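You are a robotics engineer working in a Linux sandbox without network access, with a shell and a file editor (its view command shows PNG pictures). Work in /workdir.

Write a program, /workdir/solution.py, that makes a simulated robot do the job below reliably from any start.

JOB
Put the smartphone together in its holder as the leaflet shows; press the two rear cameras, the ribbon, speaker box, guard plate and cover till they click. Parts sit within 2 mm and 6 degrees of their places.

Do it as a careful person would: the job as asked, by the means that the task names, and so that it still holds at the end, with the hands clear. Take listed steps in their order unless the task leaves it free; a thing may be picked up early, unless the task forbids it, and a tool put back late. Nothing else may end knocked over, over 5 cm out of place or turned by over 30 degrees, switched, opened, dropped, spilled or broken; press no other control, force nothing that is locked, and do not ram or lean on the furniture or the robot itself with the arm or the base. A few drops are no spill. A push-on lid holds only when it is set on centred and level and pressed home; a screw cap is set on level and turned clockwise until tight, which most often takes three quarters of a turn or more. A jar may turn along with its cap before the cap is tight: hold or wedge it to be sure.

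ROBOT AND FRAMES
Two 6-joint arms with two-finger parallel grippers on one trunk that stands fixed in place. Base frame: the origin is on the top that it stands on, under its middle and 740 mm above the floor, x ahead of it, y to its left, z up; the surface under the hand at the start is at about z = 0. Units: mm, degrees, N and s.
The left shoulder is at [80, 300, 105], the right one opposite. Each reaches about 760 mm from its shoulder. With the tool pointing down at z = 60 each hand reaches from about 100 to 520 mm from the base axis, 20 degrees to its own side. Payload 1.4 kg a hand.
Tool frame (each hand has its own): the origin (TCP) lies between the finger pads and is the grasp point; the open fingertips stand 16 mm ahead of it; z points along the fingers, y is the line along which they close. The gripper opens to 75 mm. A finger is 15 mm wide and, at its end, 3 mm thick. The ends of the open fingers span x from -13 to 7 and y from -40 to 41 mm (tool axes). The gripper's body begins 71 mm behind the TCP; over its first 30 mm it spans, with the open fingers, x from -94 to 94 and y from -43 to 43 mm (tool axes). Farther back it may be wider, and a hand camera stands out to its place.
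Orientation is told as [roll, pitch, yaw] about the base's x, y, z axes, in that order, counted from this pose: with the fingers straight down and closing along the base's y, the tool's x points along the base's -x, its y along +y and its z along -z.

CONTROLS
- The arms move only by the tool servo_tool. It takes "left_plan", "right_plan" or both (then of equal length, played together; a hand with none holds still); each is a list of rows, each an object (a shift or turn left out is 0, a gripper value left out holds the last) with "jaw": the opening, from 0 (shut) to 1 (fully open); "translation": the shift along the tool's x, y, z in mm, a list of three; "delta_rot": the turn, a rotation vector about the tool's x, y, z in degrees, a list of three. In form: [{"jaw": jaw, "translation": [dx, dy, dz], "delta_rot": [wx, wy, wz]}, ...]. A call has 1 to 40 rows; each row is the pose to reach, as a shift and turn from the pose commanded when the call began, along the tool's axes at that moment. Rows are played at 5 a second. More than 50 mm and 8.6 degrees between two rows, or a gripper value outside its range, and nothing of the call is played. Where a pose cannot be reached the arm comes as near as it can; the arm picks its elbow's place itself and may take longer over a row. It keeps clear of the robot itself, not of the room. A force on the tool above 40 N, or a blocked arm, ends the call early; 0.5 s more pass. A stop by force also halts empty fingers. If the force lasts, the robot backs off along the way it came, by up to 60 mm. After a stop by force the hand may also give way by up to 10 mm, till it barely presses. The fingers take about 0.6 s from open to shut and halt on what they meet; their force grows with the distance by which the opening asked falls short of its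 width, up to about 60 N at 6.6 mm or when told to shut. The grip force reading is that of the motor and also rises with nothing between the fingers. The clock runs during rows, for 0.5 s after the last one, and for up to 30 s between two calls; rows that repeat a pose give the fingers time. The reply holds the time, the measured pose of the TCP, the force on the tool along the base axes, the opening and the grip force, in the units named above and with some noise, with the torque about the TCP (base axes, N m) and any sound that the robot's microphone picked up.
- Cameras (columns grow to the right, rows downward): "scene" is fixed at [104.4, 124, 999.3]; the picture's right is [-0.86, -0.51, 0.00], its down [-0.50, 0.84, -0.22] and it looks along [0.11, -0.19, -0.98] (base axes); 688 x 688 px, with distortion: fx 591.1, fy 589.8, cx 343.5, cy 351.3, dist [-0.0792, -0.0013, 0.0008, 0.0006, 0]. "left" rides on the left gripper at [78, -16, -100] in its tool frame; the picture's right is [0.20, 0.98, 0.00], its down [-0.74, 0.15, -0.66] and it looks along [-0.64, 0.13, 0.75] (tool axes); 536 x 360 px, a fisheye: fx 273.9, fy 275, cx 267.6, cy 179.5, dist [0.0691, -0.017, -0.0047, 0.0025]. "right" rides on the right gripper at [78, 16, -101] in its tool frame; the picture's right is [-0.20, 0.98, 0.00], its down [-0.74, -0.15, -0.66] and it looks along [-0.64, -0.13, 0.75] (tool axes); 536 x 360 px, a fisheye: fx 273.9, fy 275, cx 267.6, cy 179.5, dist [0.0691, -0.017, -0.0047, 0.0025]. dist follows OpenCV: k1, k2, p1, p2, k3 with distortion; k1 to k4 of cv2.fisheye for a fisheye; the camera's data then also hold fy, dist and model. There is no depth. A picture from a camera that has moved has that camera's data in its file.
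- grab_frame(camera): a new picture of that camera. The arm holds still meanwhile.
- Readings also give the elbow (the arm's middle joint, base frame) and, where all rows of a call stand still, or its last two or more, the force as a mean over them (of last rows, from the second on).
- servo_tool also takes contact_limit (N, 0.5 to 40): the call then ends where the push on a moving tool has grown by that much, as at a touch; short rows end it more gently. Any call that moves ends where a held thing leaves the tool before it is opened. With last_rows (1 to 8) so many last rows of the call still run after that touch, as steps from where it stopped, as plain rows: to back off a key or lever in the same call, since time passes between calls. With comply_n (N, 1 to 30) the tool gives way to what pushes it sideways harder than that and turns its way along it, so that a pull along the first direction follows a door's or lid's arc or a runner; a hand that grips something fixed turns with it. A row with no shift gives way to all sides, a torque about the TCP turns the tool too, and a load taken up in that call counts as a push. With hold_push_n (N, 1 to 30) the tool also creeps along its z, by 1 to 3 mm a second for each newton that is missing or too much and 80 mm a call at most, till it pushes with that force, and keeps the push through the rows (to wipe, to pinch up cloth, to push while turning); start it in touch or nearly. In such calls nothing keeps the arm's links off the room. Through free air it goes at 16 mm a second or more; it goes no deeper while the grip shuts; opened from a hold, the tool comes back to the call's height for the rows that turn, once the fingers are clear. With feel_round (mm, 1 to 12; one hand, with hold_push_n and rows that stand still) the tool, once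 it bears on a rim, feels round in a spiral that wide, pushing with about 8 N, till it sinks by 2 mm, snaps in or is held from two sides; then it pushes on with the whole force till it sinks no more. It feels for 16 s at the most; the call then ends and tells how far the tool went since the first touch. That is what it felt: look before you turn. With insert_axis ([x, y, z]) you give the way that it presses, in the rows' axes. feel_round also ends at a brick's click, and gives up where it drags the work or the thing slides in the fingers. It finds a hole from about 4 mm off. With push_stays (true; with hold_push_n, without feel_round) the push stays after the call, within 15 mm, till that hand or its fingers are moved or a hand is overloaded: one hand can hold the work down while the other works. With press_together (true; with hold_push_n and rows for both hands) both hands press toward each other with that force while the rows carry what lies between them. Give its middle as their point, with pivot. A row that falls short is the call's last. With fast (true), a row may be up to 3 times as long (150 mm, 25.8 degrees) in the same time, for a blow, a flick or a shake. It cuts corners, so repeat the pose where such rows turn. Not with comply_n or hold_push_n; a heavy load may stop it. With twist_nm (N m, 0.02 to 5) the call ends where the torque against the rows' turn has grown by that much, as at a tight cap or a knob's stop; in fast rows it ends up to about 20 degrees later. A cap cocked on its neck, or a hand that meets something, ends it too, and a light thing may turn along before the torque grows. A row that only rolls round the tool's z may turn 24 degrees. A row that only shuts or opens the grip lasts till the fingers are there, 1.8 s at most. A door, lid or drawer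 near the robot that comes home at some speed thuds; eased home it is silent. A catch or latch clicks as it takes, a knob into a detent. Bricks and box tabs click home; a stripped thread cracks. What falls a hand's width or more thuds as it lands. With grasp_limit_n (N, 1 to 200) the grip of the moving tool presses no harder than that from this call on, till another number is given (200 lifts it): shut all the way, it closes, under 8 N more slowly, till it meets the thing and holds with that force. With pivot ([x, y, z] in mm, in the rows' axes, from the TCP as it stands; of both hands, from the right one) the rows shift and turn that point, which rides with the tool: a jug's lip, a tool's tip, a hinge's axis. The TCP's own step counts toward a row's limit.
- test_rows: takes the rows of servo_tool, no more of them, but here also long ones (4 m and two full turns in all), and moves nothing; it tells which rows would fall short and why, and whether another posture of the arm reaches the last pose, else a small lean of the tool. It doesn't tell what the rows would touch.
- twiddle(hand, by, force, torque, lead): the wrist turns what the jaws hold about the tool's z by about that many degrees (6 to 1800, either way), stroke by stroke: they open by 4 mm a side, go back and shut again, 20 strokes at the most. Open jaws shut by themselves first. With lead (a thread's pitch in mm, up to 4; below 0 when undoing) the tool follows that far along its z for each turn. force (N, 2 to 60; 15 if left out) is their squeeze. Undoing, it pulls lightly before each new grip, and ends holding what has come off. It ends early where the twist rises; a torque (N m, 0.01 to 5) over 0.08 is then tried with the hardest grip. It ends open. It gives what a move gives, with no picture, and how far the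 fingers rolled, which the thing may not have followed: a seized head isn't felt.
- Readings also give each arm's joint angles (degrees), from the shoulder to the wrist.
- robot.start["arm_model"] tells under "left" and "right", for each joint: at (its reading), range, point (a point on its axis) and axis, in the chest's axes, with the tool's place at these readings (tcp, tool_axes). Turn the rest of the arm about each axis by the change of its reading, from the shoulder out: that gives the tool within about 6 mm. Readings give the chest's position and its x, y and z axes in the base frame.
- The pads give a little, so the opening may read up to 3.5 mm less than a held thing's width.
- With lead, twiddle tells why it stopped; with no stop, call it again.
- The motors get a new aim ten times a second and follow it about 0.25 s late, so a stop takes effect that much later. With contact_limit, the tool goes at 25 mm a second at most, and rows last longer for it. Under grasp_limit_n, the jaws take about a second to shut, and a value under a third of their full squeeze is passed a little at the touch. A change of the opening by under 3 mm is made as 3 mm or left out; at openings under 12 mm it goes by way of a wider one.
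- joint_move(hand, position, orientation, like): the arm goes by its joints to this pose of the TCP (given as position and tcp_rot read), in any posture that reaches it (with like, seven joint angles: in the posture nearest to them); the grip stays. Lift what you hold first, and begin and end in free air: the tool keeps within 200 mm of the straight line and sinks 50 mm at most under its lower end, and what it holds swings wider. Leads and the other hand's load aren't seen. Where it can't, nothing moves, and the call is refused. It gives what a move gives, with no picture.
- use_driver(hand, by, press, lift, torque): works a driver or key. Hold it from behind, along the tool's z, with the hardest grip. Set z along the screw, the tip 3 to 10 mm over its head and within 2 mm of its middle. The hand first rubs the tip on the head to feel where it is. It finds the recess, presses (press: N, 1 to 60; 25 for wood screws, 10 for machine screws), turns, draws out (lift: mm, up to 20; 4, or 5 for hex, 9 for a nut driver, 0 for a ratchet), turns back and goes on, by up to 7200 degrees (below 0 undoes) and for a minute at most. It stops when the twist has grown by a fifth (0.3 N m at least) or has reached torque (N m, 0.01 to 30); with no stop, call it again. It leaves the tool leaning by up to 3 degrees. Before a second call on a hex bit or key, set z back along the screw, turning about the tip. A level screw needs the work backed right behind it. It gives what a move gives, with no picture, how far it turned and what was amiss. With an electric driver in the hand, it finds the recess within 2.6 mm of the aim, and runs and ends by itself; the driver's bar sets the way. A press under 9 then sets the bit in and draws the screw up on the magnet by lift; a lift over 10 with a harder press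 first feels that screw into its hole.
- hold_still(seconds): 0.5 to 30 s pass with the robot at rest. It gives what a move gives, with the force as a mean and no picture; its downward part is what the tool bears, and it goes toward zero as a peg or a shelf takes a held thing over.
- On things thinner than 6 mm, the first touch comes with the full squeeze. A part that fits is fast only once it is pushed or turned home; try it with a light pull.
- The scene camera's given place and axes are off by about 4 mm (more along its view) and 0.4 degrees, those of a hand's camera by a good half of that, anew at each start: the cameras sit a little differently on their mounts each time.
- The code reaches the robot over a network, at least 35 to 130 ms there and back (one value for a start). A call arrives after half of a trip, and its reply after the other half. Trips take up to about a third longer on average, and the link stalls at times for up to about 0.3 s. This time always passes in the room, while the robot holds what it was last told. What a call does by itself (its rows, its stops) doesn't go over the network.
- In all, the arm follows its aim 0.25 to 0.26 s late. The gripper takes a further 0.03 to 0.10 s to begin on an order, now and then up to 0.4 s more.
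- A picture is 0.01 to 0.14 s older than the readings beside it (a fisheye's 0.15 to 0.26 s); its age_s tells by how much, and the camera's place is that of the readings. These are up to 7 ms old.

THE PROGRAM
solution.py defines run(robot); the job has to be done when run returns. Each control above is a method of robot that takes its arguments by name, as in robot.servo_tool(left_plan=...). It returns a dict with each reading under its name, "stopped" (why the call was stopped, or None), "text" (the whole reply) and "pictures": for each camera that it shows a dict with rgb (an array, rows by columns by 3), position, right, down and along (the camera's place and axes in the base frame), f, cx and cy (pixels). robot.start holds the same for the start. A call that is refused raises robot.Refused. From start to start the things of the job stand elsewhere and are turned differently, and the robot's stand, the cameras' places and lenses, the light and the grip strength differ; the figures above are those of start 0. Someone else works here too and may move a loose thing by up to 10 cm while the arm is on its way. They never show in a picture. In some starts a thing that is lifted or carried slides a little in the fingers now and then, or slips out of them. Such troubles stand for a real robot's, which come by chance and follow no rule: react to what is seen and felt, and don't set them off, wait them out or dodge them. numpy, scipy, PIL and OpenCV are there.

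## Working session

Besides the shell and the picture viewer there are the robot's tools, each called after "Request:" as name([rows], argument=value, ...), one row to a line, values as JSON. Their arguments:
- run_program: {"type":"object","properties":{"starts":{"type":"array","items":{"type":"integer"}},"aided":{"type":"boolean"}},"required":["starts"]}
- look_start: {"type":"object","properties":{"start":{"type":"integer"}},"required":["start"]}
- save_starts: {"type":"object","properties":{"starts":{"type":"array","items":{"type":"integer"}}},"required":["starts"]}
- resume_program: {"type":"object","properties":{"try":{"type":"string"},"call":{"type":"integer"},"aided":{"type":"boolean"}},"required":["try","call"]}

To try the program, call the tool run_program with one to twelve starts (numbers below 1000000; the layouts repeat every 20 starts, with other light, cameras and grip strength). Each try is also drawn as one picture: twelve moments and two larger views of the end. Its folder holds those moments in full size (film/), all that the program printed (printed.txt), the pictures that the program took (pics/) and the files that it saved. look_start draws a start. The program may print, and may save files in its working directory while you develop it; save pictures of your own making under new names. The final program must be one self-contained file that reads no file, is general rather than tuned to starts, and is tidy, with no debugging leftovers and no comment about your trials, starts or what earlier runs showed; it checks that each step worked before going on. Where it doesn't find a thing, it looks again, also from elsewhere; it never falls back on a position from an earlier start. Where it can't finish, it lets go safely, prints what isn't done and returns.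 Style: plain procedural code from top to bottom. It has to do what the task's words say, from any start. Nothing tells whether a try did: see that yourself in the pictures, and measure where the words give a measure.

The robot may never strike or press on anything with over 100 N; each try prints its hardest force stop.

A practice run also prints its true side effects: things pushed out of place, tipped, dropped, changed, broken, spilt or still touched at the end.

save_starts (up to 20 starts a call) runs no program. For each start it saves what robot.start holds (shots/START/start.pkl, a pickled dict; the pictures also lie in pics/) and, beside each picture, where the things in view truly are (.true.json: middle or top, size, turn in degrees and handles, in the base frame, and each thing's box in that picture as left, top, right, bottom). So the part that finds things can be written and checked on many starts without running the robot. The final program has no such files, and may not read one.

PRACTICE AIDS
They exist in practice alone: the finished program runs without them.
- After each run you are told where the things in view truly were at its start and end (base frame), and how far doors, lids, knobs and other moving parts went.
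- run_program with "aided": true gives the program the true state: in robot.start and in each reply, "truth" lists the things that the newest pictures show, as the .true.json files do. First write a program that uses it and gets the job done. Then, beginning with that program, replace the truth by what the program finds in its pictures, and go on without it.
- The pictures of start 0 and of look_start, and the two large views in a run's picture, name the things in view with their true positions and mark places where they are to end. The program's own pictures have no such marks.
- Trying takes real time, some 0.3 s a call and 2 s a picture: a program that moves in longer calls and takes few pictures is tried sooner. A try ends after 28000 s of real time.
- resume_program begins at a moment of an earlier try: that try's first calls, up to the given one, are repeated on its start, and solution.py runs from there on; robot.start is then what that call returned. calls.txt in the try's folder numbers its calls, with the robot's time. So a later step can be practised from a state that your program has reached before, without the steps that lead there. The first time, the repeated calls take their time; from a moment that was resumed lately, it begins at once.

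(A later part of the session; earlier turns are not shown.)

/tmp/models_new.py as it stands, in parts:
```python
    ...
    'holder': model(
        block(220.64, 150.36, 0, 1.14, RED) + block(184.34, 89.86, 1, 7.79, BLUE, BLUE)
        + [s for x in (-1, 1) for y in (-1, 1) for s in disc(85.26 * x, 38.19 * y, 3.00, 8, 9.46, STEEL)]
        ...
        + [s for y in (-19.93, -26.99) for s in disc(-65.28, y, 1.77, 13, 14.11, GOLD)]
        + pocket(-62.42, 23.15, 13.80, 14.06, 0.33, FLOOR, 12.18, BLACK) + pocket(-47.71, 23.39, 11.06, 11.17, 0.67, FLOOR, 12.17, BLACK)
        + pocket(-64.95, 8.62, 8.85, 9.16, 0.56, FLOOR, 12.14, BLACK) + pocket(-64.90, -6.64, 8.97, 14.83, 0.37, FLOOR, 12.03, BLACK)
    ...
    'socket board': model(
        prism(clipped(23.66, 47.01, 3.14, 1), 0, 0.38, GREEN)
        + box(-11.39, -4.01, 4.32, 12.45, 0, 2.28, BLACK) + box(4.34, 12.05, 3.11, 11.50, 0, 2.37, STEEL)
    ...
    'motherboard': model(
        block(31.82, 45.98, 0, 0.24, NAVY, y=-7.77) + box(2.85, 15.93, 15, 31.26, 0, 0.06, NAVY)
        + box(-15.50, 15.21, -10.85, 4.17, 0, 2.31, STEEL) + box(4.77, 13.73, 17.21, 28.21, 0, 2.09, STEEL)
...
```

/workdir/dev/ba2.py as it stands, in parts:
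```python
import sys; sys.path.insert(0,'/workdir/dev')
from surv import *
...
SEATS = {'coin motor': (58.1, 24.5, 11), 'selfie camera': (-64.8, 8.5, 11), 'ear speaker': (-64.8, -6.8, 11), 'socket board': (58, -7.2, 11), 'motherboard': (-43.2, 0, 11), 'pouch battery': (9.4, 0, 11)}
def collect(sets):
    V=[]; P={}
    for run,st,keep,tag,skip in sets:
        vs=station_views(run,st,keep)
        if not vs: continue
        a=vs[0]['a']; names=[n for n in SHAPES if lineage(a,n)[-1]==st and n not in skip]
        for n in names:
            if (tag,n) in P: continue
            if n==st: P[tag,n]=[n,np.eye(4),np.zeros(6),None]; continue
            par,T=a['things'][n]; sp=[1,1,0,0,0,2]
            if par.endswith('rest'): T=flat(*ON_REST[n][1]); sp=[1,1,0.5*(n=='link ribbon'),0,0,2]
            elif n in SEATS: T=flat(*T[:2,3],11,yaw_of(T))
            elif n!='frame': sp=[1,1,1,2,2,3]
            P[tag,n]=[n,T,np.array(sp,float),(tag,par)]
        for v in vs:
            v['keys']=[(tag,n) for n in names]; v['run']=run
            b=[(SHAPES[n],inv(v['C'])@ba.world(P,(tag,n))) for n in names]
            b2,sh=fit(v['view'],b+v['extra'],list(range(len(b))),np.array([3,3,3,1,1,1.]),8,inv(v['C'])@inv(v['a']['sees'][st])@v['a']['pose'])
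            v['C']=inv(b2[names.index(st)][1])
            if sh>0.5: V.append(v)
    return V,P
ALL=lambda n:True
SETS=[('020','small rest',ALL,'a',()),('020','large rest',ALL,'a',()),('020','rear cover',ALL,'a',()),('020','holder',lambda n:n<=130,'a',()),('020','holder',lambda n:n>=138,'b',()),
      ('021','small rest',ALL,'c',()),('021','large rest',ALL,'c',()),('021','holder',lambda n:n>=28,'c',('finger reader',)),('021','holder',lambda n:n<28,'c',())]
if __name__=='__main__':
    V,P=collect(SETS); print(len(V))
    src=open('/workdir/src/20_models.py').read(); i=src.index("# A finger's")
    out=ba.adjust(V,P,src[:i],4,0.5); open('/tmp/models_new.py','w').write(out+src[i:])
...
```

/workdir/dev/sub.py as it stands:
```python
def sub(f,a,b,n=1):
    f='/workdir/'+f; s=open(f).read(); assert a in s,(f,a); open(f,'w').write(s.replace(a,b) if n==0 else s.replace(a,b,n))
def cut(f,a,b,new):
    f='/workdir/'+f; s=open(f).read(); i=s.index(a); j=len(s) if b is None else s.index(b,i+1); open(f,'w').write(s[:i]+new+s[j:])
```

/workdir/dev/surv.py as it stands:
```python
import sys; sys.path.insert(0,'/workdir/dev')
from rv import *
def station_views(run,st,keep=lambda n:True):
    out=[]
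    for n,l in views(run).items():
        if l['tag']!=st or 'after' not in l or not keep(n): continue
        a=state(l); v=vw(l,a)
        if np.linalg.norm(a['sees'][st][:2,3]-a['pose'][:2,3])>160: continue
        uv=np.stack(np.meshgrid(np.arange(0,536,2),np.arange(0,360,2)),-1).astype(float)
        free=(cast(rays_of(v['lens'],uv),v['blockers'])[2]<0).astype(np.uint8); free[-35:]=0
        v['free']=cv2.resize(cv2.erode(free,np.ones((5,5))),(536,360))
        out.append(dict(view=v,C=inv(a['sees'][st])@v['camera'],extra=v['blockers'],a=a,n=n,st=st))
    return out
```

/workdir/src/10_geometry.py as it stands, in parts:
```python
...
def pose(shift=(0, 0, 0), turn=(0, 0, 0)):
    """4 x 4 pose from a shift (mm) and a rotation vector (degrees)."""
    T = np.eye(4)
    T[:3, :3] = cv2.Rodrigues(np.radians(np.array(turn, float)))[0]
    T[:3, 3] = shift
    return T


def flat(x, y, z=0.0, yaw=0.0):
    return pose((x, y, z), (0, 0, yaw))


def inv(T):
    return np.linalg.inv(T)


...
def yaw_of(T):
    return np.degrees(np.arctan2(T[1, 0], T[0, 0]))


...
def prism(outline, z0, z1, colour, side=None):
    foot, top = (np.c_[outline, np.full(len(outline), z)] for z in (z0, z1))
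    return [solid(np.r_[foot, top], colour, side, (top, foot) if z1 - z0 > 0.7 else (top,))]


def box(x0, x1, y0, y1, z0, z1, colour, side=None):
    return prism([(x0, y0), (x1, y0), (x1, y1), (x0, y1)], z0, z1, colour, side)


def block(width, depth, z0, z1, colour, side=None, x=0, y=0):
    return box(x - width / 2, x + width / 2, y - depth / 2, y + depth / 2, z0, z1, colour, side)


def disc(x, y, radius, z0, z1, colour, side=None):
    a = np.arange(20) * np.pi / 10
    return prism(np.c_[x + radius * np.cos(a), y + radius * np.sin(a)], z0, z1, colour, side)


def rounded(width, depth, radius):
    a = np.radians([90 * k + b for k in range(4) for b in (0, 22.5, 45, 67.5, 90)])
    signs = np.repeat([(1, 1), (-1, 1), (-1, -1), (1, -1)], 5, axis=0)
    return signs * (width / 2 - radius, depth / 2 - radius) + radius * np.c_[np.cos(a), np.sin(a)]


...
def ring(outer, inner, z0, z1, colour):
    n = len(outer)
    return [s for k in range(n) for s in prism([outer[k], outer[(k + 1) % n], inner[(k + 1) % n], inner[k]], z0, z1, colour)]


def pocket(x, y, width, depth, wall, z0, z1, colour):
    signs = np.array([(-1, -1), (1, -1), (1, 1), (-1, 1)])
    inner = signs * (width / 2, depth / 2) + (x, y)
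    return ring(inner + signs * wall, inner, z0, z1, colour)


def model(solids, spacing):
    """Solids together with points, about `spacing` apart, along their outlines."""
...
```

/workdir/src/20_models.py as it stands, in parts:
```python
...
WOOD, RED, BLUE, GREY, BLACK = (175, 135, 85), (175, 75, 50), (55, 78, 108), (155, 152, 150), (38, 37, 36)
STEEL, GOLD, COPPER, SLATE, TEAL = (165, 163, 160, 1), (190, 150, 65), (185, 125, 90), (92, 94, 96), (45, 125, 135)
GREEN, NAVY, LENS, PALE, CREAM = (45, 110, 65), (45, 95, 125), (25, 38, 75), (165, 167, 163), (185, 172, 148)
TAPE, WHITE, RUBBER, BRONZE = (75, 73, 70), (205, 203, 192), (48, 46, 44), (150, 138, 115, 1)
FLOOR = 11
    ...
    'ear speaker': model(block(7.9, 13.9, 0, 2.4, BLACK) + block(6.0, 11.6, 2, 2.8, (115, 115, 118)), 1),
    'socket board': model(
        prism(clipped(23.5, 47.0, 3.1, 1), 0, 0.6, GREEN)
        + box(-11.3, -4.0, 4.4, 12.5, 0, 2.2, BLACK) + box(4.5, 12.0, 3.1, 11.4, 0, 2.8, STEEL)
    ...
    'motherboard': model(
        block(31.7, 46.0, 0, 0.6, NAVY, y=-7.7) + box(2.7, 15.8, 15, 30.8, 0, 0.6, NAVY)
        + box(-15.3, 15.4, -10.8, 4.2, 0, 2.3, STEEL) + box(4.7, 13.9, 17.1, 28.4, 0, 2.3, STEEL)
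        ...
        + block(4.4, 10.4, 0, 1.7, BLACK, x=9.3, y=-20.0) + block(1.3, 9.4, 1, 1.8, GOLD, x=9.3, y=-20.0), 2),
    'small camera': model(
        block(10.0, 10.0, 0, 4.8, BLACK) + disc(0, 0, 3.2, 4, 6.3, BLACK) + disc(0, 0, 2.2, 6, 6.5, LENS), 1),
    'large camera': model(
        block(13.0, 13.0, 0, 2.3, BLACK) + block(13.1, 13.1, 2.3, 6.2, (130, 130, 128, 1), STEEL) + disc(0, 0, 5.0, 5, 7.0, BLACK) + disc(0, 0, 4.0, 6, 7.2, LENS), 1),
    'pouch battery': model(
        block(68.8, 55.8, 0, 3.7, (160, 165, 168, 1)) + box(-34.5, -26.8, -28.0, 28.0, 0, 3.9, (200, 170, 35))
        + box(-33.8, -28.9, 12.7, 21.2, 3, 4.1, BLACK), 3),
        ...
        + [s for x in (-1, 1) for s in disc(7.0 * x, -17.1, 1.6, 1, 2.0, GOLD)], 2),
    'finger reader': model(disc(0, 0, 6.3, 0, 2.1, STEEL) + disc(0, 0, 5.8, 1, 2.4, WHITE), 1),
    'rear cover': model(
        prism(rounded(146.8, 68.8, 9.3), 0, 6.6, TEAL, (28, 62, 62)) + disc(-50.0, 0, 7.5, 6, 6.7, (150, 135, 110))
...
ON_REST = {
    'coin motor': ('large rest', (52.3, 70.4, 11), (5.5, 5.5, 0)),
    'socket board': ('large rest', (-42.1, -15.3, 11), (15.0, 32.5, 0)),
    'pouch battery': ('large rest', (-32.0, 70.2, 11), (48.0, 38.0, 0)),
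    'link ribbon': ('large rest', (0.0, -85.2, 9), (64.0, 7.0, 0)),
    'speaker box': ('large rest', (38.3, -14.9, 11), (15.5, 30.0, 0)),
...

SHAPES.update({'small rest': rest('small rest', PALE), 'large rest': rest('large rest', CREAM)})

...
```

```bash
cd /workdir; cp /tmp/models_new.py src/20_models.py; python - <<'E'
import sys; sys.path.insert(0,'/workdir/dev')
from sub import *
f='src/20_models.py'
cut(f,"        + pocket(-62.42","    'socket board': model(",'''        + pocket(-62.4, 23.3, 14, 14, 3 / 5, FLOOR, 12.2, BLACK) + pocket(-47.6, 23.3, 11, 11, 3 / 5, FLOOR, 12.2, BLACK)
        + pocket(-64.9, 8.6, 9, 9, 3 / 5, FLOOR, 12.2, BLACK) + pocket(-64.9, -6.7, 9, 15, 3 / 5, FLOOR, 12.2, BLACK)
        + pocket(58.1, 24.5, 11, 11, 3 / 5, FLOOR, 12.2, BLACK), 5 / 2),
    'coin motor': model(disc(0, 0, 5, 0, 2.9, BRONZE, BRONZE) + disc(0, 0, 3.85, 5 / 2, 3.05, (165, 50, 42)), 1),
    'selfie camera': model(block(8, 8, 0, 2.3, BLACK) + block(8, 8, 2.3, 2.7, GOLD + (1,)), 1),
    'ear speaker': model(block(8, 14, 0, 2.6, BLACK) + block(6.1, 11.5, 5 / 2, 2.9, (115, 115, 118, 1)), 1),
''')
cut(f,"    'small camera': model(","    'pouch battery': model(",'''    'small camera': model(
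        block(10, 10, 0, 4.8, (48, 47, 47)) + disc(0, 0, 3.5, 4, 6.3, (48, 47, 47)) + disc(0, 0, 2.1, 6, 6.5, LENS), 1),
    'large camera': model(
        block(13, 13, 0, 0.6, BLACK) + block(12.4, 12.4, 0.6, 6.3, (175, 173, 170, 1), (130, 130, 128, 1))
        + disc(0, 0, 5.1, 5, 7.2, BLACK) + disc(0, 0, 4.0, 7, 7.4, LENS), 1),
''')
cut(f,"    'finger reader': model(","    'rear cover': model(","    'finger reader': model(disc(0, 0, 6.3, 0, 2.3, STEEL) + disc(0, 0, 5.9, 2, 2.5, WHITE), 1),\n")
sub(f,"0, 0.38, GREEN","0, 0.6, GREEN"); sub(f,"0, 0.24, NAVY","0, 0.6, NAVY"); sub(f,"0, 0.06, NAVY","0, 0.6, NAVY")
sub('dev/ba2.py',"lambda n:n<28,'c',())]","lambda n:n<28,'c',()),('022','holder',ALL,'d',())]")
sub('dev/ba2.py',"elif n in SEATS: T=flat(*T[:2,3],11,yaw_of(T))","elif n in SEATS: T=flat(*T[:2,3],11,yaw_of(T)); sp=[1,1,0.15,0,0,2]\n            elif 'camera' in n: T=flat(*T[:2,3],11,0); sp=[1,1,0.15,0,0,2]")
sub('dev/ba2.py',"elif n!='frame': sp=[1,1,1,2,2,3]","elif n!='frame': T=flat(*T[:3,3],yaw_of(T)); sp=[1,1,1,0,0,3]")
E
time python dev/ba2.py; diff /tmp/models_new.py src/20_models.py | grep '^<'
```

```text
142
iter 0 share 0.75 mad 0.165 122266
iter 1 share 0.81 mad 0.155 122538
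iter 2 share 0.81 mad 0.155 121076
iter 3 share 0.81 mad 0.158 121381
('a', 'selfie camera') [  0.05 -14.9   11.     0.    -0.    -0.31]
('a', 'ear speaker') [-55.15 -14.86  11.     0.     0.    -0.02]
('a', 'motherboard') [-42.39  71.32  11.     0.     0.     0.09]
('a', 'small camera') [ 35.14 -80.14  11.     0.     0.     0.13]
('a', 'large camera') [-40.09 -80.18  11.     0.    -0.     0.03]
('a', 'guard plate') [38.18 68.41 11.    0.   -0.    0.03]
('a', 'finger reader') [ 55.28 -14.99  11.     0.     0.     0.  ]
('a', 'coin motor') [52.38 70.27 11.    0.   -0.   -0.  ]
('a', 'socket board') [-42.   -15.29  11.     0.     0.    -0.06]
('a', 'pouch battery') [-32.12  70.22  11.     0.     0.    -0.07]
('a', 'link ribbon') [  0.09 -85.29   9.35  -0.     0.    -0.02]
('a', 'speaker box') [ 38.28 -14.99  11.    -0.    -0.     0.03]
('a', 'frame') [-0.11 -0.13  0.    0.    0.    0.  ]
('b', 'frame') [-1.06  0.29  0.    0.02  0.   -0.47]
('c', 'frame') [ 0.15 -0.39  0.02 -0.03  0.09  0.05]
('c', 'coin motor') [58.5  23.76 11.    0.    0.   -0.02]
('c', 'selfie camera') [-65.07   8.49  10.93  -0.    -0.     2.5 ]
('c', 'ear speaker') [-63.48  -7.08  11.02   0.     0.     0.44]
('c', 'socket board') [58.24 -7.57 11.19 -0.   -0.    1.01]
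('c', 'motherboard') [-43.88  -0.23  11.16   0.    -0.    -0.36]
('c', 'small camera') [-47.77  23.54  11.1    0.    -0.     0.15]
('c', 'large camera') [-62.68  23.61  11.1    0.    -0.    -0.39]
('c', 'pouch battery') [ 9.47  0.13 11.35  0.   -0.    0.08]
('c', 'link ribbon') [  8.53 -19.94  14.42  -0.    -0.     1.58]
('c', 'guard plate') [-54.2   -7.75  14.39  -0.     0.    -3.65]
('c', 'speaker box') [58.36  9.54 14.38  0.   -0.    1.38]
('c', 'finger reader') [-49.16   0.07  15.95   0.     0.     0.11]
('d', 'frame') [ 0.25 -0.42  0.05  0.01  0.06  0.1 ]
('d', 'coin motor') [58.04 24.32 11.1  -0.   -0.   -0.02]
('d', 'selfie camera') [-65.52   8.41  11.33   0.    -0.     1.37]
('d', 'ear speaker') [-65.26  -7.09  11.05  -0.     0.    -0.24]
('d', 'socket board') [58.09 -7.63 11.39  0.   -0.    0.02]
('d', 'motherboard') [-43.78  -0.35  11.31   0.     0.    -0.12]
('d', 'small camera') [-47.78  23.43  11.23   0.    -0.     0.57]
('d', 'large camera') [-62.63  23.53  11.16   0.    -0.    -0.44]
('d', 'pouch battery') [ 9.71  0.01 11.23  0.   -0.    0.09]
('d', 'link ribbon') [  8.55 -19.92  14.45  -0.    -0.     1.6 ]
<         block(220.99, 150.64, 0, 1.07, RED) + block(184.59, 90.01, 1, 7.75, BLUE, BLUE)
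<         + [s for x in (-1, 1) for y in (-1, 1) for s in disc(85.40 * x, 38.24 * y, 3.00, 8, 9.42, STEEL)]
<         + [s for x in (-1, 1) for y in (-1, 1) for s in block(24, 7, 7, 10.53, BLUE, BLUE, x=50 * x, y=37.05 * y)]
<         + [s for x in (-1, 1) for s in block(7, 44, 7, 10.55, BLUE, BLUE, x=76.27 * x)], 5),
<         + ring(rounded(145.12, 66.09, 8.06), rounded(140.67, 62.16, 6.11), 9, 14.40, BLACK)
<         + [s for y in (-1, 1) for s in block(55.16, 10.01, FLOOR, FLOOR + 1 / 10, TAPE, x=9.56, y=14.05 * y)]
<         + box(-27.08, -25.74, -32, 32, FLOOR, 13.12, BLACK) + box(44.63, 45.90, -32, 32, FLOOR, 13.57, BLACK)
<         + box(-26, 45, 28.83, 32, FLOOR, 14.24, GREY) + box(-26, 45, -32, -28.53, FLOOR, 13.40, GREY)
<         + box(45, 71, 16.77, 18.24, FLOOR, 12.85, BLACK)
<         + prism([(-71, -15), (-71, -27), (-66, -32), (-59.66, -32), (-59.69, -15)], FLOOR, 12.89, BLACK)
<         + [s for y in (-19.88, -26.95) for s in disc(-65.36, y, 1.77, 13, 14.00, GOLD)]
<         + pocket(-62.51, 23.30, 14, 14, 3 / 5, FLOOR, 11.88, BLACK) + pocket(-47.67, 23.29, 11, 11, 3 / 5, FLOOR, 12.16, BLACK)
<         + pocket(-65.10, 8.65, 9, 9, 3 / 5, FLOOR, 12.06, BLACK) + pocket(-65.03, -6.67, 9, 15, 3 / 5, FLOOR, 11.79, BLACK)
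<         + pocket(58.31, 24.49, 11, 11, 3 / 5, FLOOR, 12.16, BLACK), 5 / 2),
<     'coin motor': model(disc(0, 0, 5, 0, 1.88, BRONZE, BRONZE) + disc(0, 0, 3.49, 5 / 2, 3.18, (165, 50, 42)), 1),
<     'selfie camera': model(block(8, 8, 0, 2.04, BLACK) + block(8, 8, 2.30, 2.16, GOLD + (1,)), 1),
<     'ear speaker': model(block(8, 14, 0, 1.98, BLACK) + block(5.99, 11.19, 5 / 2, 2.49, (115, 115, 118, 1)), 1),
<         prism(clipped(23.99, 47.12, 3.30, 1), 0, 0.14, GREEN)
<         + box(-11.60, -4.08, 4.37, 12.50, 0, 1.99, BLACK) + box(4.28, 11.33, 3.09, 11.45, 0, 2.24, STEEL)
<         + block(4.26, 9.70, 0, 1.53, BLACK, x=-7.14, y=-12.69) + block(1.14, 9.40, 1, 1.84, GOLD, x=-7.09, y=-12.70), 2),
<         block(31.83, 46.03, 0, 0.10, NAVY, y=-7.79) + box(3.00, 16.11, 15, 31.42, 0, -0.01, NAVY)
<         + box(-15.29, 15.14, -10.90, 4.09, 0, 2.18, STEEL) + box(4.76, 13.70, 17.20, 28.19, 0, 1.93, STEEL)
<         + box(-13.91, 2.14, -27.98, -12.59, 0, 1.83, COPPER)
<         + block(4.68, 10.46, 0, 2.24, BLACK, x=9.42, y=-20.42) + block(1.30, 9.40, 1, 1.80, GOLD, x=9.30, y=-20.00), 2),
<         block(10, 10, 0, 4.62, (48, 47, 47)) + disc(0, 0, 3.48, 4, 6.06, (48, 47, 47)) + disc(0, 0, 1.95, 6, 6.88, LENS), 1),
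<         block(13, 13, 0, 0.09, BLACK) + block(12.38, 12.55, 0.05, 5.72, (175, 173, 170, 1), (130, 130, 128, 1))
<         + disc(0, 0, 5.15, 5, 6.90, BLACK) + disc(0, 0, 4.00, 7, 7.40, LENS), 1),
<         block(69.05, 55.78, 0, 3.59, (160, 165, 168, 1)) + box(-34.37, -26.82, -28.02, 28.76, 0, 3.67, (200, 170, 35))
<         + box(-33.56, -28.66, 12.26, 21.14, 3, 3.88, BLACK), 3),
<         block(80, 10.03, 1, 1.42, (180, 115, 60))
<         + [s for x in (-1, 1) for s in block(5.87, 11.45, 0, 1.34, WHITE, BLACK, x=42.71 * x)], 2),
<         prism(clipped(31.92, 45.66, 4.29, 0), 0, 0.74, SLATE)
<         + box(-11.16, 12.12, -18.23, -5.00, 0, 1.12, COPPER) + pocket(4.04, 7.98, 14.50, 14.47, 0.61, 0, 2.02, BLACK), 2),
<         prism(clipped(23.65, 42.85, 4.52, 2), 0, 1.34, (48, 47, 45)) + box(-6.59, 7.62, 1.94, 17.14, 1, 2.01, STEEL)
<         + [s for x in (-1, 1) for s in disc(7.04 * x, -17.07, 1.58, 1, 2.03, GOLD)], 2),
<     'finger reader': model(disc(0, 0, 5.89, 0, 2.02, STEEL) + disc(0, 0, 5.75, 2, 2.14, WHITE), 1),
<         prism(rounded(146.90, 68.87, 9.33), 0, 6.49, TEAL, (28, 62, 62)) + disc(-50.00, 0, 7.50, 6, 6.70, (150, 135, 110))
<         + prism(rounded(31.61, 17.02, 3.14) + (-55.65, 23.28), 6, 8.39, BLACK)
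<         + disc(-62.37, 23.31, 5.72, 8, 8.61, STEEL) + disc(-62.37, 23.30, 4.41, 8, 8.63, LENS)
<         + disc(-47.61, 23.32, 4.28, 8, 8.71, STEEL) + disc(-47.60, 23.32, 3.12, 8, 8.68, LENS), 3),
<     'coin motor': ('large rest', (52.36, 70.43, 11), (5.16, 5.35, 0)),
<     'socket board': ('large rest', (-42.04, -14.79, 11), (15.11, 30.56, 0)),
<     'pouch battery': ('large rest', (-32.07, 69.97, 11), (48.17, 38.11, 0)),
<     'link ribbon': ('large rest', (0.12, -85.38, 9), (64.98, 6.35, 0)),
<     'speaker box': ('large rest', (38.56, -15.13, 11), (14.74, 28.49, 0)),
<     'selfie camera': ('small rest', (0.01, -14.84, 11), (4.04, 4.15, 0)),
<     'ear speaker': ('small rest', (-55.47, -14.85, 11), (4.45, 8.43, 0)),
<     'motherboard': ('small rest', (-42.18, 71.86, 11), (20.38, 31.92, -6.94)),
<     'small camera': ('small rest', (35.42, -80.12, 11), (6.44, 6.36, 0)),
<     'large camera': ('small rest', (-40.15, -80.36, 11), (8.06, 8.36, 0)),
<     'guard plate': ('small rest', (38.27, 68.77, 11), (20.32, 31.32, 0)),
<     'finger reader': ('small rest', (55.40, -14.79, 11), (7.09, 7.50, 0)),
<     pedestals = [block(width, depth, 3, z if z == 11 else 9.66, colour, x=x, y=y + offset)[0]
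<     return model(block(170, 230, 0, 2.91, colour) + pedestals, 3)
real	0m54.172s
user	1m26.895s
sys	0m1.548s
```

```bash
cd /workdir; python - <<'E'
import sys; sys.path.insert(0,'/workdir/dev')
from sub import *
f='src/20_models.py'
cut(f,"        block(220.64","        + box(-26, 45, 28","""        block(220, 150, 0, 1.2, RED) + block(183.8, 89.8, 1, 7.8, BLUE, BLUE)
        + [s for x in (-1, 1) for y in (-1, 1) for s in disc(85 * x, 38 * y, 3, 8, 9.5, STEEL)]
        + [s for x in (-1, 1) for y in (-1, 1) for s in block(24, 7, 7, 10.6, BLUE, BLUE, x=50 * x, y=36.9 * y)]
        + [s for x in (-1, 1) for s in block(7, 44, 7, 10.6, BLUE, BLUE, x=76.0 * x)], 5),
    'frame': model(
        prism(rounded(143, 65, 9), 9, FLOOR, GREY)
        + ring(rounded(144.3, 66.0, 8.0), rounded(140.2, 62.1, 6.2), 9, 14.7, BLACK)
        + [s for y in (-1, 1) for s in block(55, 10, FLOOR, FLOOR + 1 / 10, TAPE, x=9.5, y=14 * y)]
        + box(-26.9, -25.7, -32, 32, FLOOR, 13.5, BLACK) + box(44.5, 45.7, -32, 32, FLOOR, 13.5, BLACK)
""")
cut(f,"    'coin motor': ('large","SHAPES.update","""    'coin motor': ('large rest', (52, 70, 11), (5.2, 5.2, 0)),
    'socket board': ('large rest', (-42, -15, 11), (15.1, 30.6, 0)),
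    'pouch battery': ('large rest', (-32, 70, 11), (48.0, 38.0, 0)),
    'link ribbon': ('large rest', (0, -85, 9), (64.7, 6.3, 0)),
    'speaker box': ('large rest', (38, -15, 11), (14.8, 28.5, 0)),
    'selfie camera': ('small rest', (0, -15, 11), (4.1, 4.1, 0)),
    'ear speaker': ('small rest', (-55, -15, 11), (4.4, 8.5, 0)),
    'motherboard': ('small rest', (-42, 71, 11), (20.3, 31.8, -6.3)),
    'small camera': ('small rest', (35, -80, 11), (6.4, 6.4, 0)),
    'large camera': ('small rest', (-40, -80, 11), (8.2, 8.2, 0)),
    'guard plate': ('small rest', (38, 68, 11), (20.2, 31.2, 0.5)),
    'finger reader': ('small rest', (55, -15, 11), (7.3, 7.3, 0)),
}


def rest(name, colour):
    pedestals = [block(width, depth, 3, 11.0 if z == 11 else 9.7, colour, x=x, y=y + offset)[0]
                 for where, (x, y, z), (width, depth, offset) in ON_REST.values() if where == name]
    return model(block(169.4, 229.3, 0, 3.0, colour) + pedestals, 3)


""")
sub('dev/ba2.py',"sp=[1,1,0.5*(n=='link ribbon'),0,0,2]","sp=[.3,.3,0.5*(n=='link ribbon'),0,0,2] if n in ('motherboard','guard plate','socket board','speaker box','link ribbon') else [.002,.002,0,0,0,2]")
sub('dev/ba2.py',"sp=[1,1,0.15,0,0,2]\n","sp=[1,1,0.3*(n=='pouch battery'),0,0,2]\n")
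sub('dev/ba2.py',"sp=[1,1,0.15,0,0,2]","sp=[1,1,0,0,0,2]")
sub('dev/ba2.py',"lambda n:n>=28,'c',('finger reader',)),('021','holder',lambda n:n<28,'c',())","lambda n:n>=28,'c',('finger reader',)),('021','holder',lambda n:n<28,'c',())")
E
time python dev/ba2.py; diff /tmp/models_new.py src/20_models.py | grep '^<'
```

```text
142
iter 0 share 0.75 mad 0.168 121687
iter 1 share 0.81 mad 0.156 121936
iter 2 share 0.81 mad 0.156 119859
iter 3 share 0.81 mad 0.16 121750
('a', 'selfie camera') [  0.   -15.    11.    -0.     0.    -0.21]
('a', 'ear speaker') [-55.   -15.    11.    -0.     0.    -0.01]
('a', 'motherboard') [-42.26  70.97  11.     0.     0.     0.12]
('a', 'small camera') [ 35.   -80.    11.     0.    -0.     0.15]
('a', 'large camera') [-40.   -80.    11.     0.     0.    -0.06]
('a', 'guard plate') [38.   68.08 11.    0.   -0.    0.03]
('a', 'finger reader') [ 55. -15.  11.   0.   0.   0.]
('a', 'coin motor') [52. 70. 11.  0. -0. -0.]
('a', 'socket board') [-41.86 -15.25  11.     0.     0.    -0.06]
('a', 'pouch battery') [-32.    70.    11.    -0.     0.    -0.04]
('a', 'link ribbon') [  0.08 -85.05   9.31  -0.     0.    -0.01]
('a', 'speaker box') [ 38.11 -14.92  11.    -0.    -0.     0.04]
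('a', 'frame') [-0.1  -0.16  0.    0.    0.   -0.01]
('b', 'frame') [-1.07  0.22  0.    0.02  0.   -0.46]
('c', 'frame') [ 0.15 -0.41  0.02 -0.03  0.09  0.04]
('c', 'coin motor') [58.5  23.76 11.    0.    0.   -0.02]
('c', 'selfie camera') [-64.85   8.96  11.    -0.    -0.     2.1 ]
('c', 'ear speaker') [-64.51  -7.1   11.     0.     0.     0.72]
('c', 'socket board') [57.79 -7.58 11.   -0.   -0.    2.05]
('c', 'motherboard') [-43.67  -0.23  11.     0.     0.    -0.34]
('c', 'small camera') [-47.59  23.44  11.     0.    -0.     0.23]
('c', 'large camera') [-62.41  23.52  11.     0.    -0.    -0.4 ]
('c', 'pouch battery') [ 9.47  0.13 11.4   0.   -0.    0.1 ]
('c', 'link ribbon') [  8.5  -19.83  14.32  -0.    -0.     1.59]
('c', 'guard plate') [-53.96  -7.7   14.22  -0.     0.    -3.65]
('c', 'speaker box') [58.1   9.54 14.3   0.   -0.    1.38]
('c', 'finger reader') [-48.92   0.03  15.8    0.     0.     0.11]
('d', 'frame') [ 0.26 -0.44  0.05  0.01  0.06  0.09]
('d', 'coin motor') [57.82 24.17 11.   -0.   -0.   -0.02]
('d', 'selfie camera') [-65.34   8.44  11.     0.     0.     1.22]
('d', 'ear speaker') [-64.98  -7.05  11.    -0.     0.    -0.15]
('d', 'socket board') [57.98 -7.51 11.    0.   -0.    0.17]
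('d', 'motherboard') [-43.6   -0.29  11.     0.     0.    -0.11]
('d', 'small camera') [-47.64  23.42  11.     0.    -0.     0.8 ]
('d', 'large camera') [-62.37  23.48  11.     0.    -0.    -0.49]
('d', 'pouch battery') [ 9.7   0.02 11.24  0.   -0.    0.13]
('d', 'link ribbon') [  8.51 -19.8   14.33  -0.    -0.     1.61]
<         block(220, 150, 0, 1.01, RED) + block(183.63, 89.43, 1, 7.79, BLUE, BLUE)
<         + [s for x in (-1, 1) for y in (-1, 1) for s in disc(85 * x, 38 * y, 3, 8, 9.35, STEEL)]
<         + [s for x in (-1, 1) for y in (-1, 1) for s in block(24, 7, 7, 10.41, BLUE, BLUE, x=50 * x, y=36.88 * y)]
<         + [s for x in (-1, 1) for s in block(7, 44, 7, 10.46, BLUE, BLUE, x=75.95 * x)], 5),
<         + ring(rounded(144.50, 65.79, 8.03), rounded(140.05, 61.83, 6.07), 9, 14.30, BLACK)
<         + [s for y in (-1, 1) for s in block(55, 10, FLOOR, FLOOR + 1 / 10, TAPE, x=9.51, y=14 * y)]
<         + box(-26.98, -25.61, -32, 32, FLOOR, 12.99, BLACK) + box(44.41, 45.73, -32, 32, FLOOR, 13.38, BLACK)
<         + box(-26, 45, 28.69, 32, FLOOR, 14.21, GREY) + box(-26, 45, -32, -28.37, FLOOR, 13.26, GREY)
<         + box(45, 71, 16.70, 18.17, FLOOR, 12.76, BLACK)
<         + prism([(-71, -15), (-71, -27), (-66, -32), (-59.40, -32), (-59.42, -15)], FLOOR, 12.84, BLACK)
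<         + [s for y in (-19.77, -26.81) for s in disc(-65.09, y, 1.77, 13, 13.89, GOLD)]
<         + pocket(-62.27, 23.20, 14, 14, 3 / 5, FLOOR, 11.76, BLACK) + pocket(-47.51, 23.22, 11, 11, 3 / 5, FLOOR, 12.05, BLACK)
<         + pocket(-64.83, 8.61, 9, 9, 3 / 5, FLOOR, 12.01, BLACK) + pocket(-64.77, -6.65, 9, 15, 3 / 5, FLOOR, 11.71, BLACK)
<         + pocket(58.04, 24.35, 11, 11, 3 / 5, FLOOR, 11.99, BLACK), 5 / 2),
<     'coin motor': model(disc(0, 0, 5, 0, 1.92, BRONZE, BRONZE) + disc(0, 0, 3.50, 5 / 2, 3.22, (165, 50, 42)), 1),
<     'selfie camera': model(block(8, 8, 0, 2.27, BLACK) + block(8, 8, 2.30, 2.28, GOLD + (1,)), 1),
<     'ear speaker': model(block(8, 14, 0, 1.96, BLACK) + block(5.91, 11.08, 5 / 2, 2.37, (115, 115, 118, 1)), 1),
<         prism(clipped(23.74, 46.90, 3.26, 1), 0, 0.25, GREEN)
<         + box(-11.55, -4.14, 4.36, 12.45, 0, 2.15, BLACK) + box(4.19, 11.25, 3.08, 11.42, 0, 2.32, STEEL)
<         + block(4.20, 9.82, 0, 1.58, BLACK, x=-7.14, y=-12.70) + block(1.15, 9.40, 1, 1.81, GOLD, x=-7.07, y=-12.70), 2),
<         block(31.67, 45.88, 0, 0.16, NAVY, y=-7.76) + box(2.96, 16.02, 15, 31.42, 0, 0.00, NAVY)
<         + box(-15.25, 15.06, -10.87, 4.07, 0, 2.29, STEEL) + box(4.74, 13.63, 17.13, 28.08, 0, 2.01, STEEL)
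<         + box(-13.86, 2.12, -27.88, -12.56, 0, 1.94, COPPER)
<         + block(4.67, 10.46, 0, 2.26, BLACK, x=9.35, y=-20.34) + block(1.30, 9.40, 1, 1.80, GOLD, x=9.30, y=-20.00), 2),
<         block(10, 10, 0, 4.62, (48, 47, 47)) + disc(0, 0, 3.46, 4, 6.05, (48, 47, 47)) + disc(0, 0, 1.93, 6, 6.83, LENS), 1),
<         block(13, 13, 0, -0.18, BLACK) + block(12.35, 12.48, 0.17, 5.69, (175, 173, 170, 1), (130, 130, 128, 1))
<         + disc(0, 0, 5.12, 5, 6.87, BLACK) + disc(0, 0, 4.00, 7, 7.40, LENS), 1),
<         block(68.64, 55.53, 0, 3.52, (160, 165, 168, 1)) + box(-34.27, -26.70, -27.89, 28.58, 0, 3.49, (200, 170, 35))
<         + box(-33.34, -28.61, 12.30, 20.99, 3, 3.95, BLACK), 3),
<         block(80, 10.00, 1, 1.40, (180, 115, 60))
<         + [s for x in (-1, 1) for s in block(5.80, 11.41, 0, 1.33, WHITE, BLACK, x=42.54 * x)], 2),
<         prism(clipped(31.78, 45.50, 4.29, 0), 0, 0.80, SLATE)
<         + box(-11.11, 12.07, -18.16, -4.98, 0, 1.16, COPPER) + pocket(4.02, 7.95, 14.45, 14.42, 0.61, 0, 2.06, BLACK), 2),
<         prism(clipped(23.57, 42.72, 4.51, 2), 0, 1.33, (48, 47, 45)) + box(-6.57, 7.59, 1.93, 17.07, 1, 1.98, STEEL)
<         + [s for x in (-1, 1) for s in disc(7.01 * x, -17.01, 1.57, 1, 2.01, GOLD)], 2),
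<     'finger reader': model(disc(0, 0, 5.89, 0, 2.09, STEEL) + disc(0, 0, 5.74, 2, 2.20, WHITE), 1),
<         prism(rounded(146.90, 68.87, 9.33), 0, 6.49, TEAL, (28, 62, 62)) + disc(-50.00, 0, 7.50, 6, 6.70, (150, 135, 110))
<         + prism(rounded(31.61, 17.02, 3.14) + (-55.65, 23.28), 6, 8.39, BLACK)
<         + disc(-62.37, 23.31, 5.72, 8, 8.61, STEEL) + disc(-62.37, 23.30, 4.41, 8, 8.63, LENS)
<         + disc(-47.61, 23.32, 4.28, 8, 8.71, STEEL) + disc(-47.60, 23.32, 3.12, 8, 8.68, LENS), 3),
<     'coin motor': ('large rest', (52, 70, 11), (5.23, 4.91, 0)),
<     'socket board': ('large rest', (-42, -15, 11), (14.37, 29.64, 0)),
<     'pouch battery': ('large rest', (-32, 70, 11), (47.58, 36.95, 0)),
<     'link ribbon': ('large rest', (0, -85, 9), (65.07, 6.36, 0)),
<     'speaker box': ('large rest', (38, -15, 11), (14.22, 27.80, 0)),
<     'selfie camera': ('small rest', (0, -15, 11), (4.05, 4.04, 0)),
<     'ear speaker': ('small rest', (-55, -15, 11), (4.03, 8.36, 0)),
<     'motherboard': ('small rest', (-42, 71, 11), (19.44, 31.52, -5.75)),
<     'small camera': ('small rest', (35, -80, 11), (6.14, 6.16, 0)),
<     'large camera': ('small rest', (-40, -80, 11), (8.05, 8.36, 0)),
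<     'guard plate': ('small rest', (38, 68, 11), (19.57, 30.92, 1.06)),
<     'finger reader': ('small rest', (55, -15, 11), (7.03, 7.09, 0)),
<     pedestals = [block(width, depth, 3, 9.73 if z == 11 else 9.71, colour, x=x, y=y + offset)[0]
<     return model(block(169.42, 229.48, 0, 2.84, colour) + pedestals, 3)
real	0m58.659s
user	1m34.980s
sys	0m1.614s
```

```bash
cd /workdir; python - <<'E'
import sys; sys.path.insert(0,'/workdir/dev')
from sub import *
f='src/20_models.py'
sub(f,"3, 11.0 if z == 11 else 9.7, colour","4, 11.0 if z == 11 else 10.8, colour"); sub(f,"229.3, 0, 3.0","229.3, 0, 4")
sub('dev/ba2.py',"sp=[.3,.3,0.5*(n=='link ribbon'),0,0,2]","T=pose((0,0,0.4))@T; sp=[.3,.3,0.5,0,0,2]")
sub('dev/ba2.py',"[.002,.002,0,0,0,2]","[.002,.002,0.5,0,0,2]")
sub('dev/ba2.py',"sp=[1,1,0.3*(n=='pouch battery'),0,0,2]","sp=[1,1,0.5,0,0,2]")
sub('dev/ba2.py',"sp=[1,1,0,0,0,2]\n            elif n!=","sp=[1,1,0.5,0,0,2]\n            elif n!=")
sub('dev/ba2.py',"v['C']=inv(b2","v['C']=inv(b2")
E
grep -n "sp=" dev/ba2.py; time python dev/ba2.py | grep -v "^('c'"; diff /tmp/models_new.py src/20_models.py | grep '^<'
```

```text
14:            par,T=a['things'][n]; sp=[1,1,0,0,0,2]
15:            if par.endswith('rest'): T=flat(*ON_REST[n][1]); T=pose((0,0,0.4))@T; sp=[.3,.3,0.5,0,0,2] if n in ('motherboard','guard plate','socket board','speaker box','link ribbon') else [.002,.002,0.5,0,0,2]
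16:            elif n in SEATS: T=flat(*T[:2,3],11,yaw_of(T)); sp=[1,1,0.5,0,0,2]
17:            elif 'camera' in n: T=flat(*T[:2,3],11,0); sp=[1,1,0.5,0,0,2]
18:            elif n!='frame': T=flat(*T[:3,3],yaw_of(T)); sp=[1,1,1,0,0,3]
142
iter 0 share 0.75 mad 0.166 121681
iter 1 share 0.81 mad 0.154 121775
iter 2 share 0.81 mad 0.155 119832
iter 3 share 0.81 mad 0.158 120712
('a', 'selfie camera') [  0.   -15.    12.31  -0.     0.    -0.32]
('a', 'ear speaker') [-55.   -15.    12.09  -0.     0.    -0.07]
('a', 'motherboard') [-42.24  70.97  11.75   0.     0.     0.11]
('a', 'small camera') [ 35.   -80.    11.6    0.     0.     0.13]
('a', 'large camera') [-40.   -80.    11.58   0.     0.     0.03]
('a', 'guard plate') [38.01 68.11 11.91  0.   -0.    0.03]
('a', 'finger reader') [ 55.   -15.    12.43  -0.     0.     0.  ]
('a', 'coin motor') [52.   70.   11.82  0.   -0.   -0.  ]
('a', 'socket board') [-41.87 -15.23  11.64  -0.     0.    -0.04]
('a', 'pouch battery') [-32.    70.    11.95   0.     0.    -0.04]
('a', 'link ribbon') [  0.09 -85.05  10.31  -0.     0.    -0.02]
('a', 'speaker box') [ 38.11 -14.93  11.82  -0.    -0.     0.04]
('a', 'frame') [-0.09 -0.12  0.    0.    0.   -0.01]
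('b', 'frame') [-1.11  0.29  0.    0.02  0.   -0.47]
('d', 'frame') [ 0.26 -0.42  0.05  0.01  0.06  0.1 ]
('d', 'coin motor') [57.83 24.09 11.2  -0.   -0.   -0.02]
('d', 'selfie camera') [-65.2    8.34  11.73   0.    -0.     1.13]
('d', 'ear speaker') [-64.98  -7.01  11.15  -0.     0.    -0.34]
('d', 'socket board') [57.82 -7.61 11.2   0.   -0.    0.09]
('d', 'motherboard') [-43.55  -0.41  11.07   0.     0.    -0.15]
('d', 'small camera') [-47.62  23.29  11.06   0.    -0.     0.81]
('d', 'large camera') [-62.37  23.41  10.82   0.    -0.    -0.53]
('d', 'pouch battery') [ 9.72 -0.02 11.34  0.   -0.    0.13]
('d', 'link ribbon') [  8.51 -19.83  14.46  -0.    -0.     1.61]
<         block(220, 150, 0, 1.16, RED) + block(183.78, 89.61, 1, 7.82, BLUE, BLUE)
<         + [s for x in (-1, 1) for y in (-1, 1) for s in disc(85 * x, 38 * y, 3, 8, 9.49, STEEL)]
<         + [s for x in (-1, 1) for y in (-1, 1) for s in block(24, 7, 7, 10.51, BLUE, BLUE, x=50 * x, y=36.89 * y)]
<         + [s for x in (-1, 1) for s in block(7, 44, 7, 10.58, BLUE, BLUE, x=75.93 * x)], 5),
<         + ring(rounded(144.52, 65.80, 8.04), rounded(140.09, 61.88, 6.07), 9, 14.39, BLACK)
<         + [s for y in (-1, 1) for s in block(55, 10, FLOOR, FLOOR + 1 / 10, TAPE, x=9.53, y=14 * y)]
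<         + box(-26.94, -25.60, -32, 32, FLOOR, 13.14, BLACK) + box(44.45, 45.72, -32, 32, FLOOR, 13.50, BLACK)
<         + box(-26, 45, 28.71, 32, FLOOR, 14.27, GREY) + box(-26, 45, -32, -28.40, FLOOR, 13.42, GREY)
<         + box(45, 71, 16.72, 18.14, FLOOR, 12.90, BLACK)
<         + prism([(-71, -15), (-71, -27), (-66, -32), (-59.41, -32), (-59.43, -15)], FLOOR, 12.91, BLACK)
<         + [s for y in (-19.80, -26.84) for s in disc(-65.09, y, 1.76, 13, 14.03, GOLD)]
<         + pocket(-62.28, 23.21, 14, 14, 3 / 5, FLOOR, 11.85, BLACK) + pocket(-47.49, 23.21, 11, 11, 3 / 5, FLOOR, 12.16, BLACK)
<         + pocket(-64.82, 8.60, 9, 9, 3 / 5, FLOOR, 12.10, BLACK) + pocket(-64.76, -6.67, 9, 15, 3 / 5, FLOOR, 11.82, BLACK)
<         + pocket(58.07, 24.37, 11, 11, 3 / 5, FLOOR, 12.16, BLACK), 5 / 2),
<     'coin motor': model(disc(0, 0, 5, 0, 2.07, BRONZE, BRONZE) + disc(0, 0, 3.47, 5 / 2, 3.41, (165, 50, 42)), 1),
<     'selfie camera': model(block(8, 8, 0, 1.52, BLACK) + block(8, 8, 2.30, 1.67, GOLD + (1,)), 1),
<     'ear speaker': model(block(8, 14, 0, 1.88, BLACK) + block(5.80, 11.03, 5 / 2, 2.14, (115, 115, 118, 1)), 1),
<         prism(clipped(23.74, 46.87, 3.22, 1), 0, 0.57, GREEN)
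<         + box(-11.53, -4.04, 4.34, 12.46, 0, 2.28, BLACK) + box(4.29, 11.29, 3.08, 11.40, 0, 2.52, STEEL)
<         + block(4.28, 9.48, 0, 1.87, BLACK, x=-7.07, y=-12.55) + block(1.13, 9.40, 1, 2.19, GOLD, x=-7.04, y=-12.70), 2),
<         block(31.64, 45.76, 0, 0.48, NAVY, y=-7.72) + box(2.95, 15.98, 15, 31.06, 0, 0.45, NAVY)
<         + box(-15.28, 15.02, -10.81, 4.12, 0, 2.46, STEEL) + box(4.67, 13.57, 17.18, 28.11, 0, 2.20, STEEL)
<         + box(-13.90, 2.08, -27.84, -12.51, 0, 2.11, COPPER)
<         + block(4.71, 10.50, 0, 2.49, BLACK, x=9.33, y=-20.33) + block(1.30, 9.40, 1, 1.80, GOLD, x=9.30, y=-20.00), 2),
<         block(10, 10, 0, 4.91, (48, 47, 47)) + disc(0, 0, 3.48, 4, 6.35, (48, 47, 47)) + disc(0, 0, 1.98, 6, 7.15, LENS), 1),
<         block(13, 13, 0, 0.60, BLACK) + block(12.33, 12.47, 0.52, 6.11, (175, 173, 170, 1), (130, 130, 128, 1))
<         + disc(0, 0, 5.12, 5, 7.28, BLACK) + disc(0, 0, 4.57, 7, 7.32, LENS), 1),
<         block(68.61, 55.55, 0, 3.59, (160, 165, 168, 1)) + box(-34.30, -26.69, -27.93, 28.65, 0, 3.54, (200, 170, 35))
<         + box(-33.27, -28.67, 12.32, 20.99, 3, 4.07, BLACK), 3),
<         block(80, 9.99, 1, 1.43, (180, 115, 60))
<         + [s for x in (-1, 1) for s in block(5.80, 11.41, 0, 1.36, WHITE, BLACK, x=42.54 * x)], 2),
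<         prism(clipped(31.76, 45.48, 4.30, 0), 0, 0.91, SLATE)
<         + box(-11.11, 12.07, -18.15, -4.97, 0, 1.25, COPPER) + pocket(4.02, 7.96, 14.44, 14.42, 0.61, 0, 2.15, BLACK), 2),
<         prism(clipped(23.49, 42.65, 4.49, 2), 0, 1.59, (48, 47, 45)) + box(-6.57, 7.59, 1.92, 17.07, 1, 2.18, STEEL)
<         + [s for x in (-1, 1) for s in disc(7.01 * x, -17.02, 1.57, 1, 2.21, GOLD)], 2),
<     'finger reader': model(disc(0, 0, 5.91, 0, 1.70, STEEL) + disc(0, 0, 5.74, 2, 1.74, WHITE), 1),
<         prism(rounded(146.90, 68.87, 9.33), 0, 6.49, TEAL, (28, 62, 62)) + disc(-50.00, 0, 7.50, 6, 6.70, (150, 135, 110))
<         + prism(rounded(31.61, 17.02, 3.14) + (-55.65, 23.28), 6, 8.39, BLACK)
<         + disc(-62.37, 23.31, 5.72, 8, 8.61, STEEL) + disc(-62.37, 23.30, 4.41, 8, 8.63, LENS)
<         + disc(-47.61, 23.32, 4.28, 8, 8.71, STEEL) + disc(-47.60, 23.32, 3.12, 8, 8.68, LENS), 3),
<     'coin motor': ('large rest', (52, 70, 11), (5.21, 4.88, 0)),
<     'socket board': ('large rest', (-42, -15, 11), (14.34, 29.64, 0)),
<     'pouch battery': ('large rest', (-32, 70, 11), (47.57, 36.88, 0)),
<     'link ribbon': ('large rest', (0, -85, 9), (65.04, 6.29, 0)),
<     'speaker box': ('large rest', (38, -15, 11), (14.18, 27.74, 0)),
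<     'selfie camera': ('small rest', (0, -15, 11), (4.07, 3.99, 0)),
<     'ear speaker': ('small rest', (-55, -15, 11), (3.95, 8.33, 0)),
<     'motherboard': ('small rest', (-42, 71, 11), (19.36, 31.50, -5.71)),
<     'small camera': ('small rest', (35, -80, 11), (6.06, 5.99, 0)),
<     'large camera': ('small rest', (-40, -80, 11), (8.00, 8.22, 0)),
<     'guard plate': ('small rest', (38, 68, 11), (19.50, 30.90, 1.10)),
<     'finger reader': ('small rest', (55, -15, 11), (7.00, 7.07, 0)),
<     pedestals = [block(width, depth, 4, 10.74 if z == 11 else 10.75, colour, x=x, y=y + offset)[0]
<     return model(block(169.31, 229.29, 0, 4, colour) + pedestals, 3)
real	0m59.969s
user	1m36.550s
sys	0m1.568s
```

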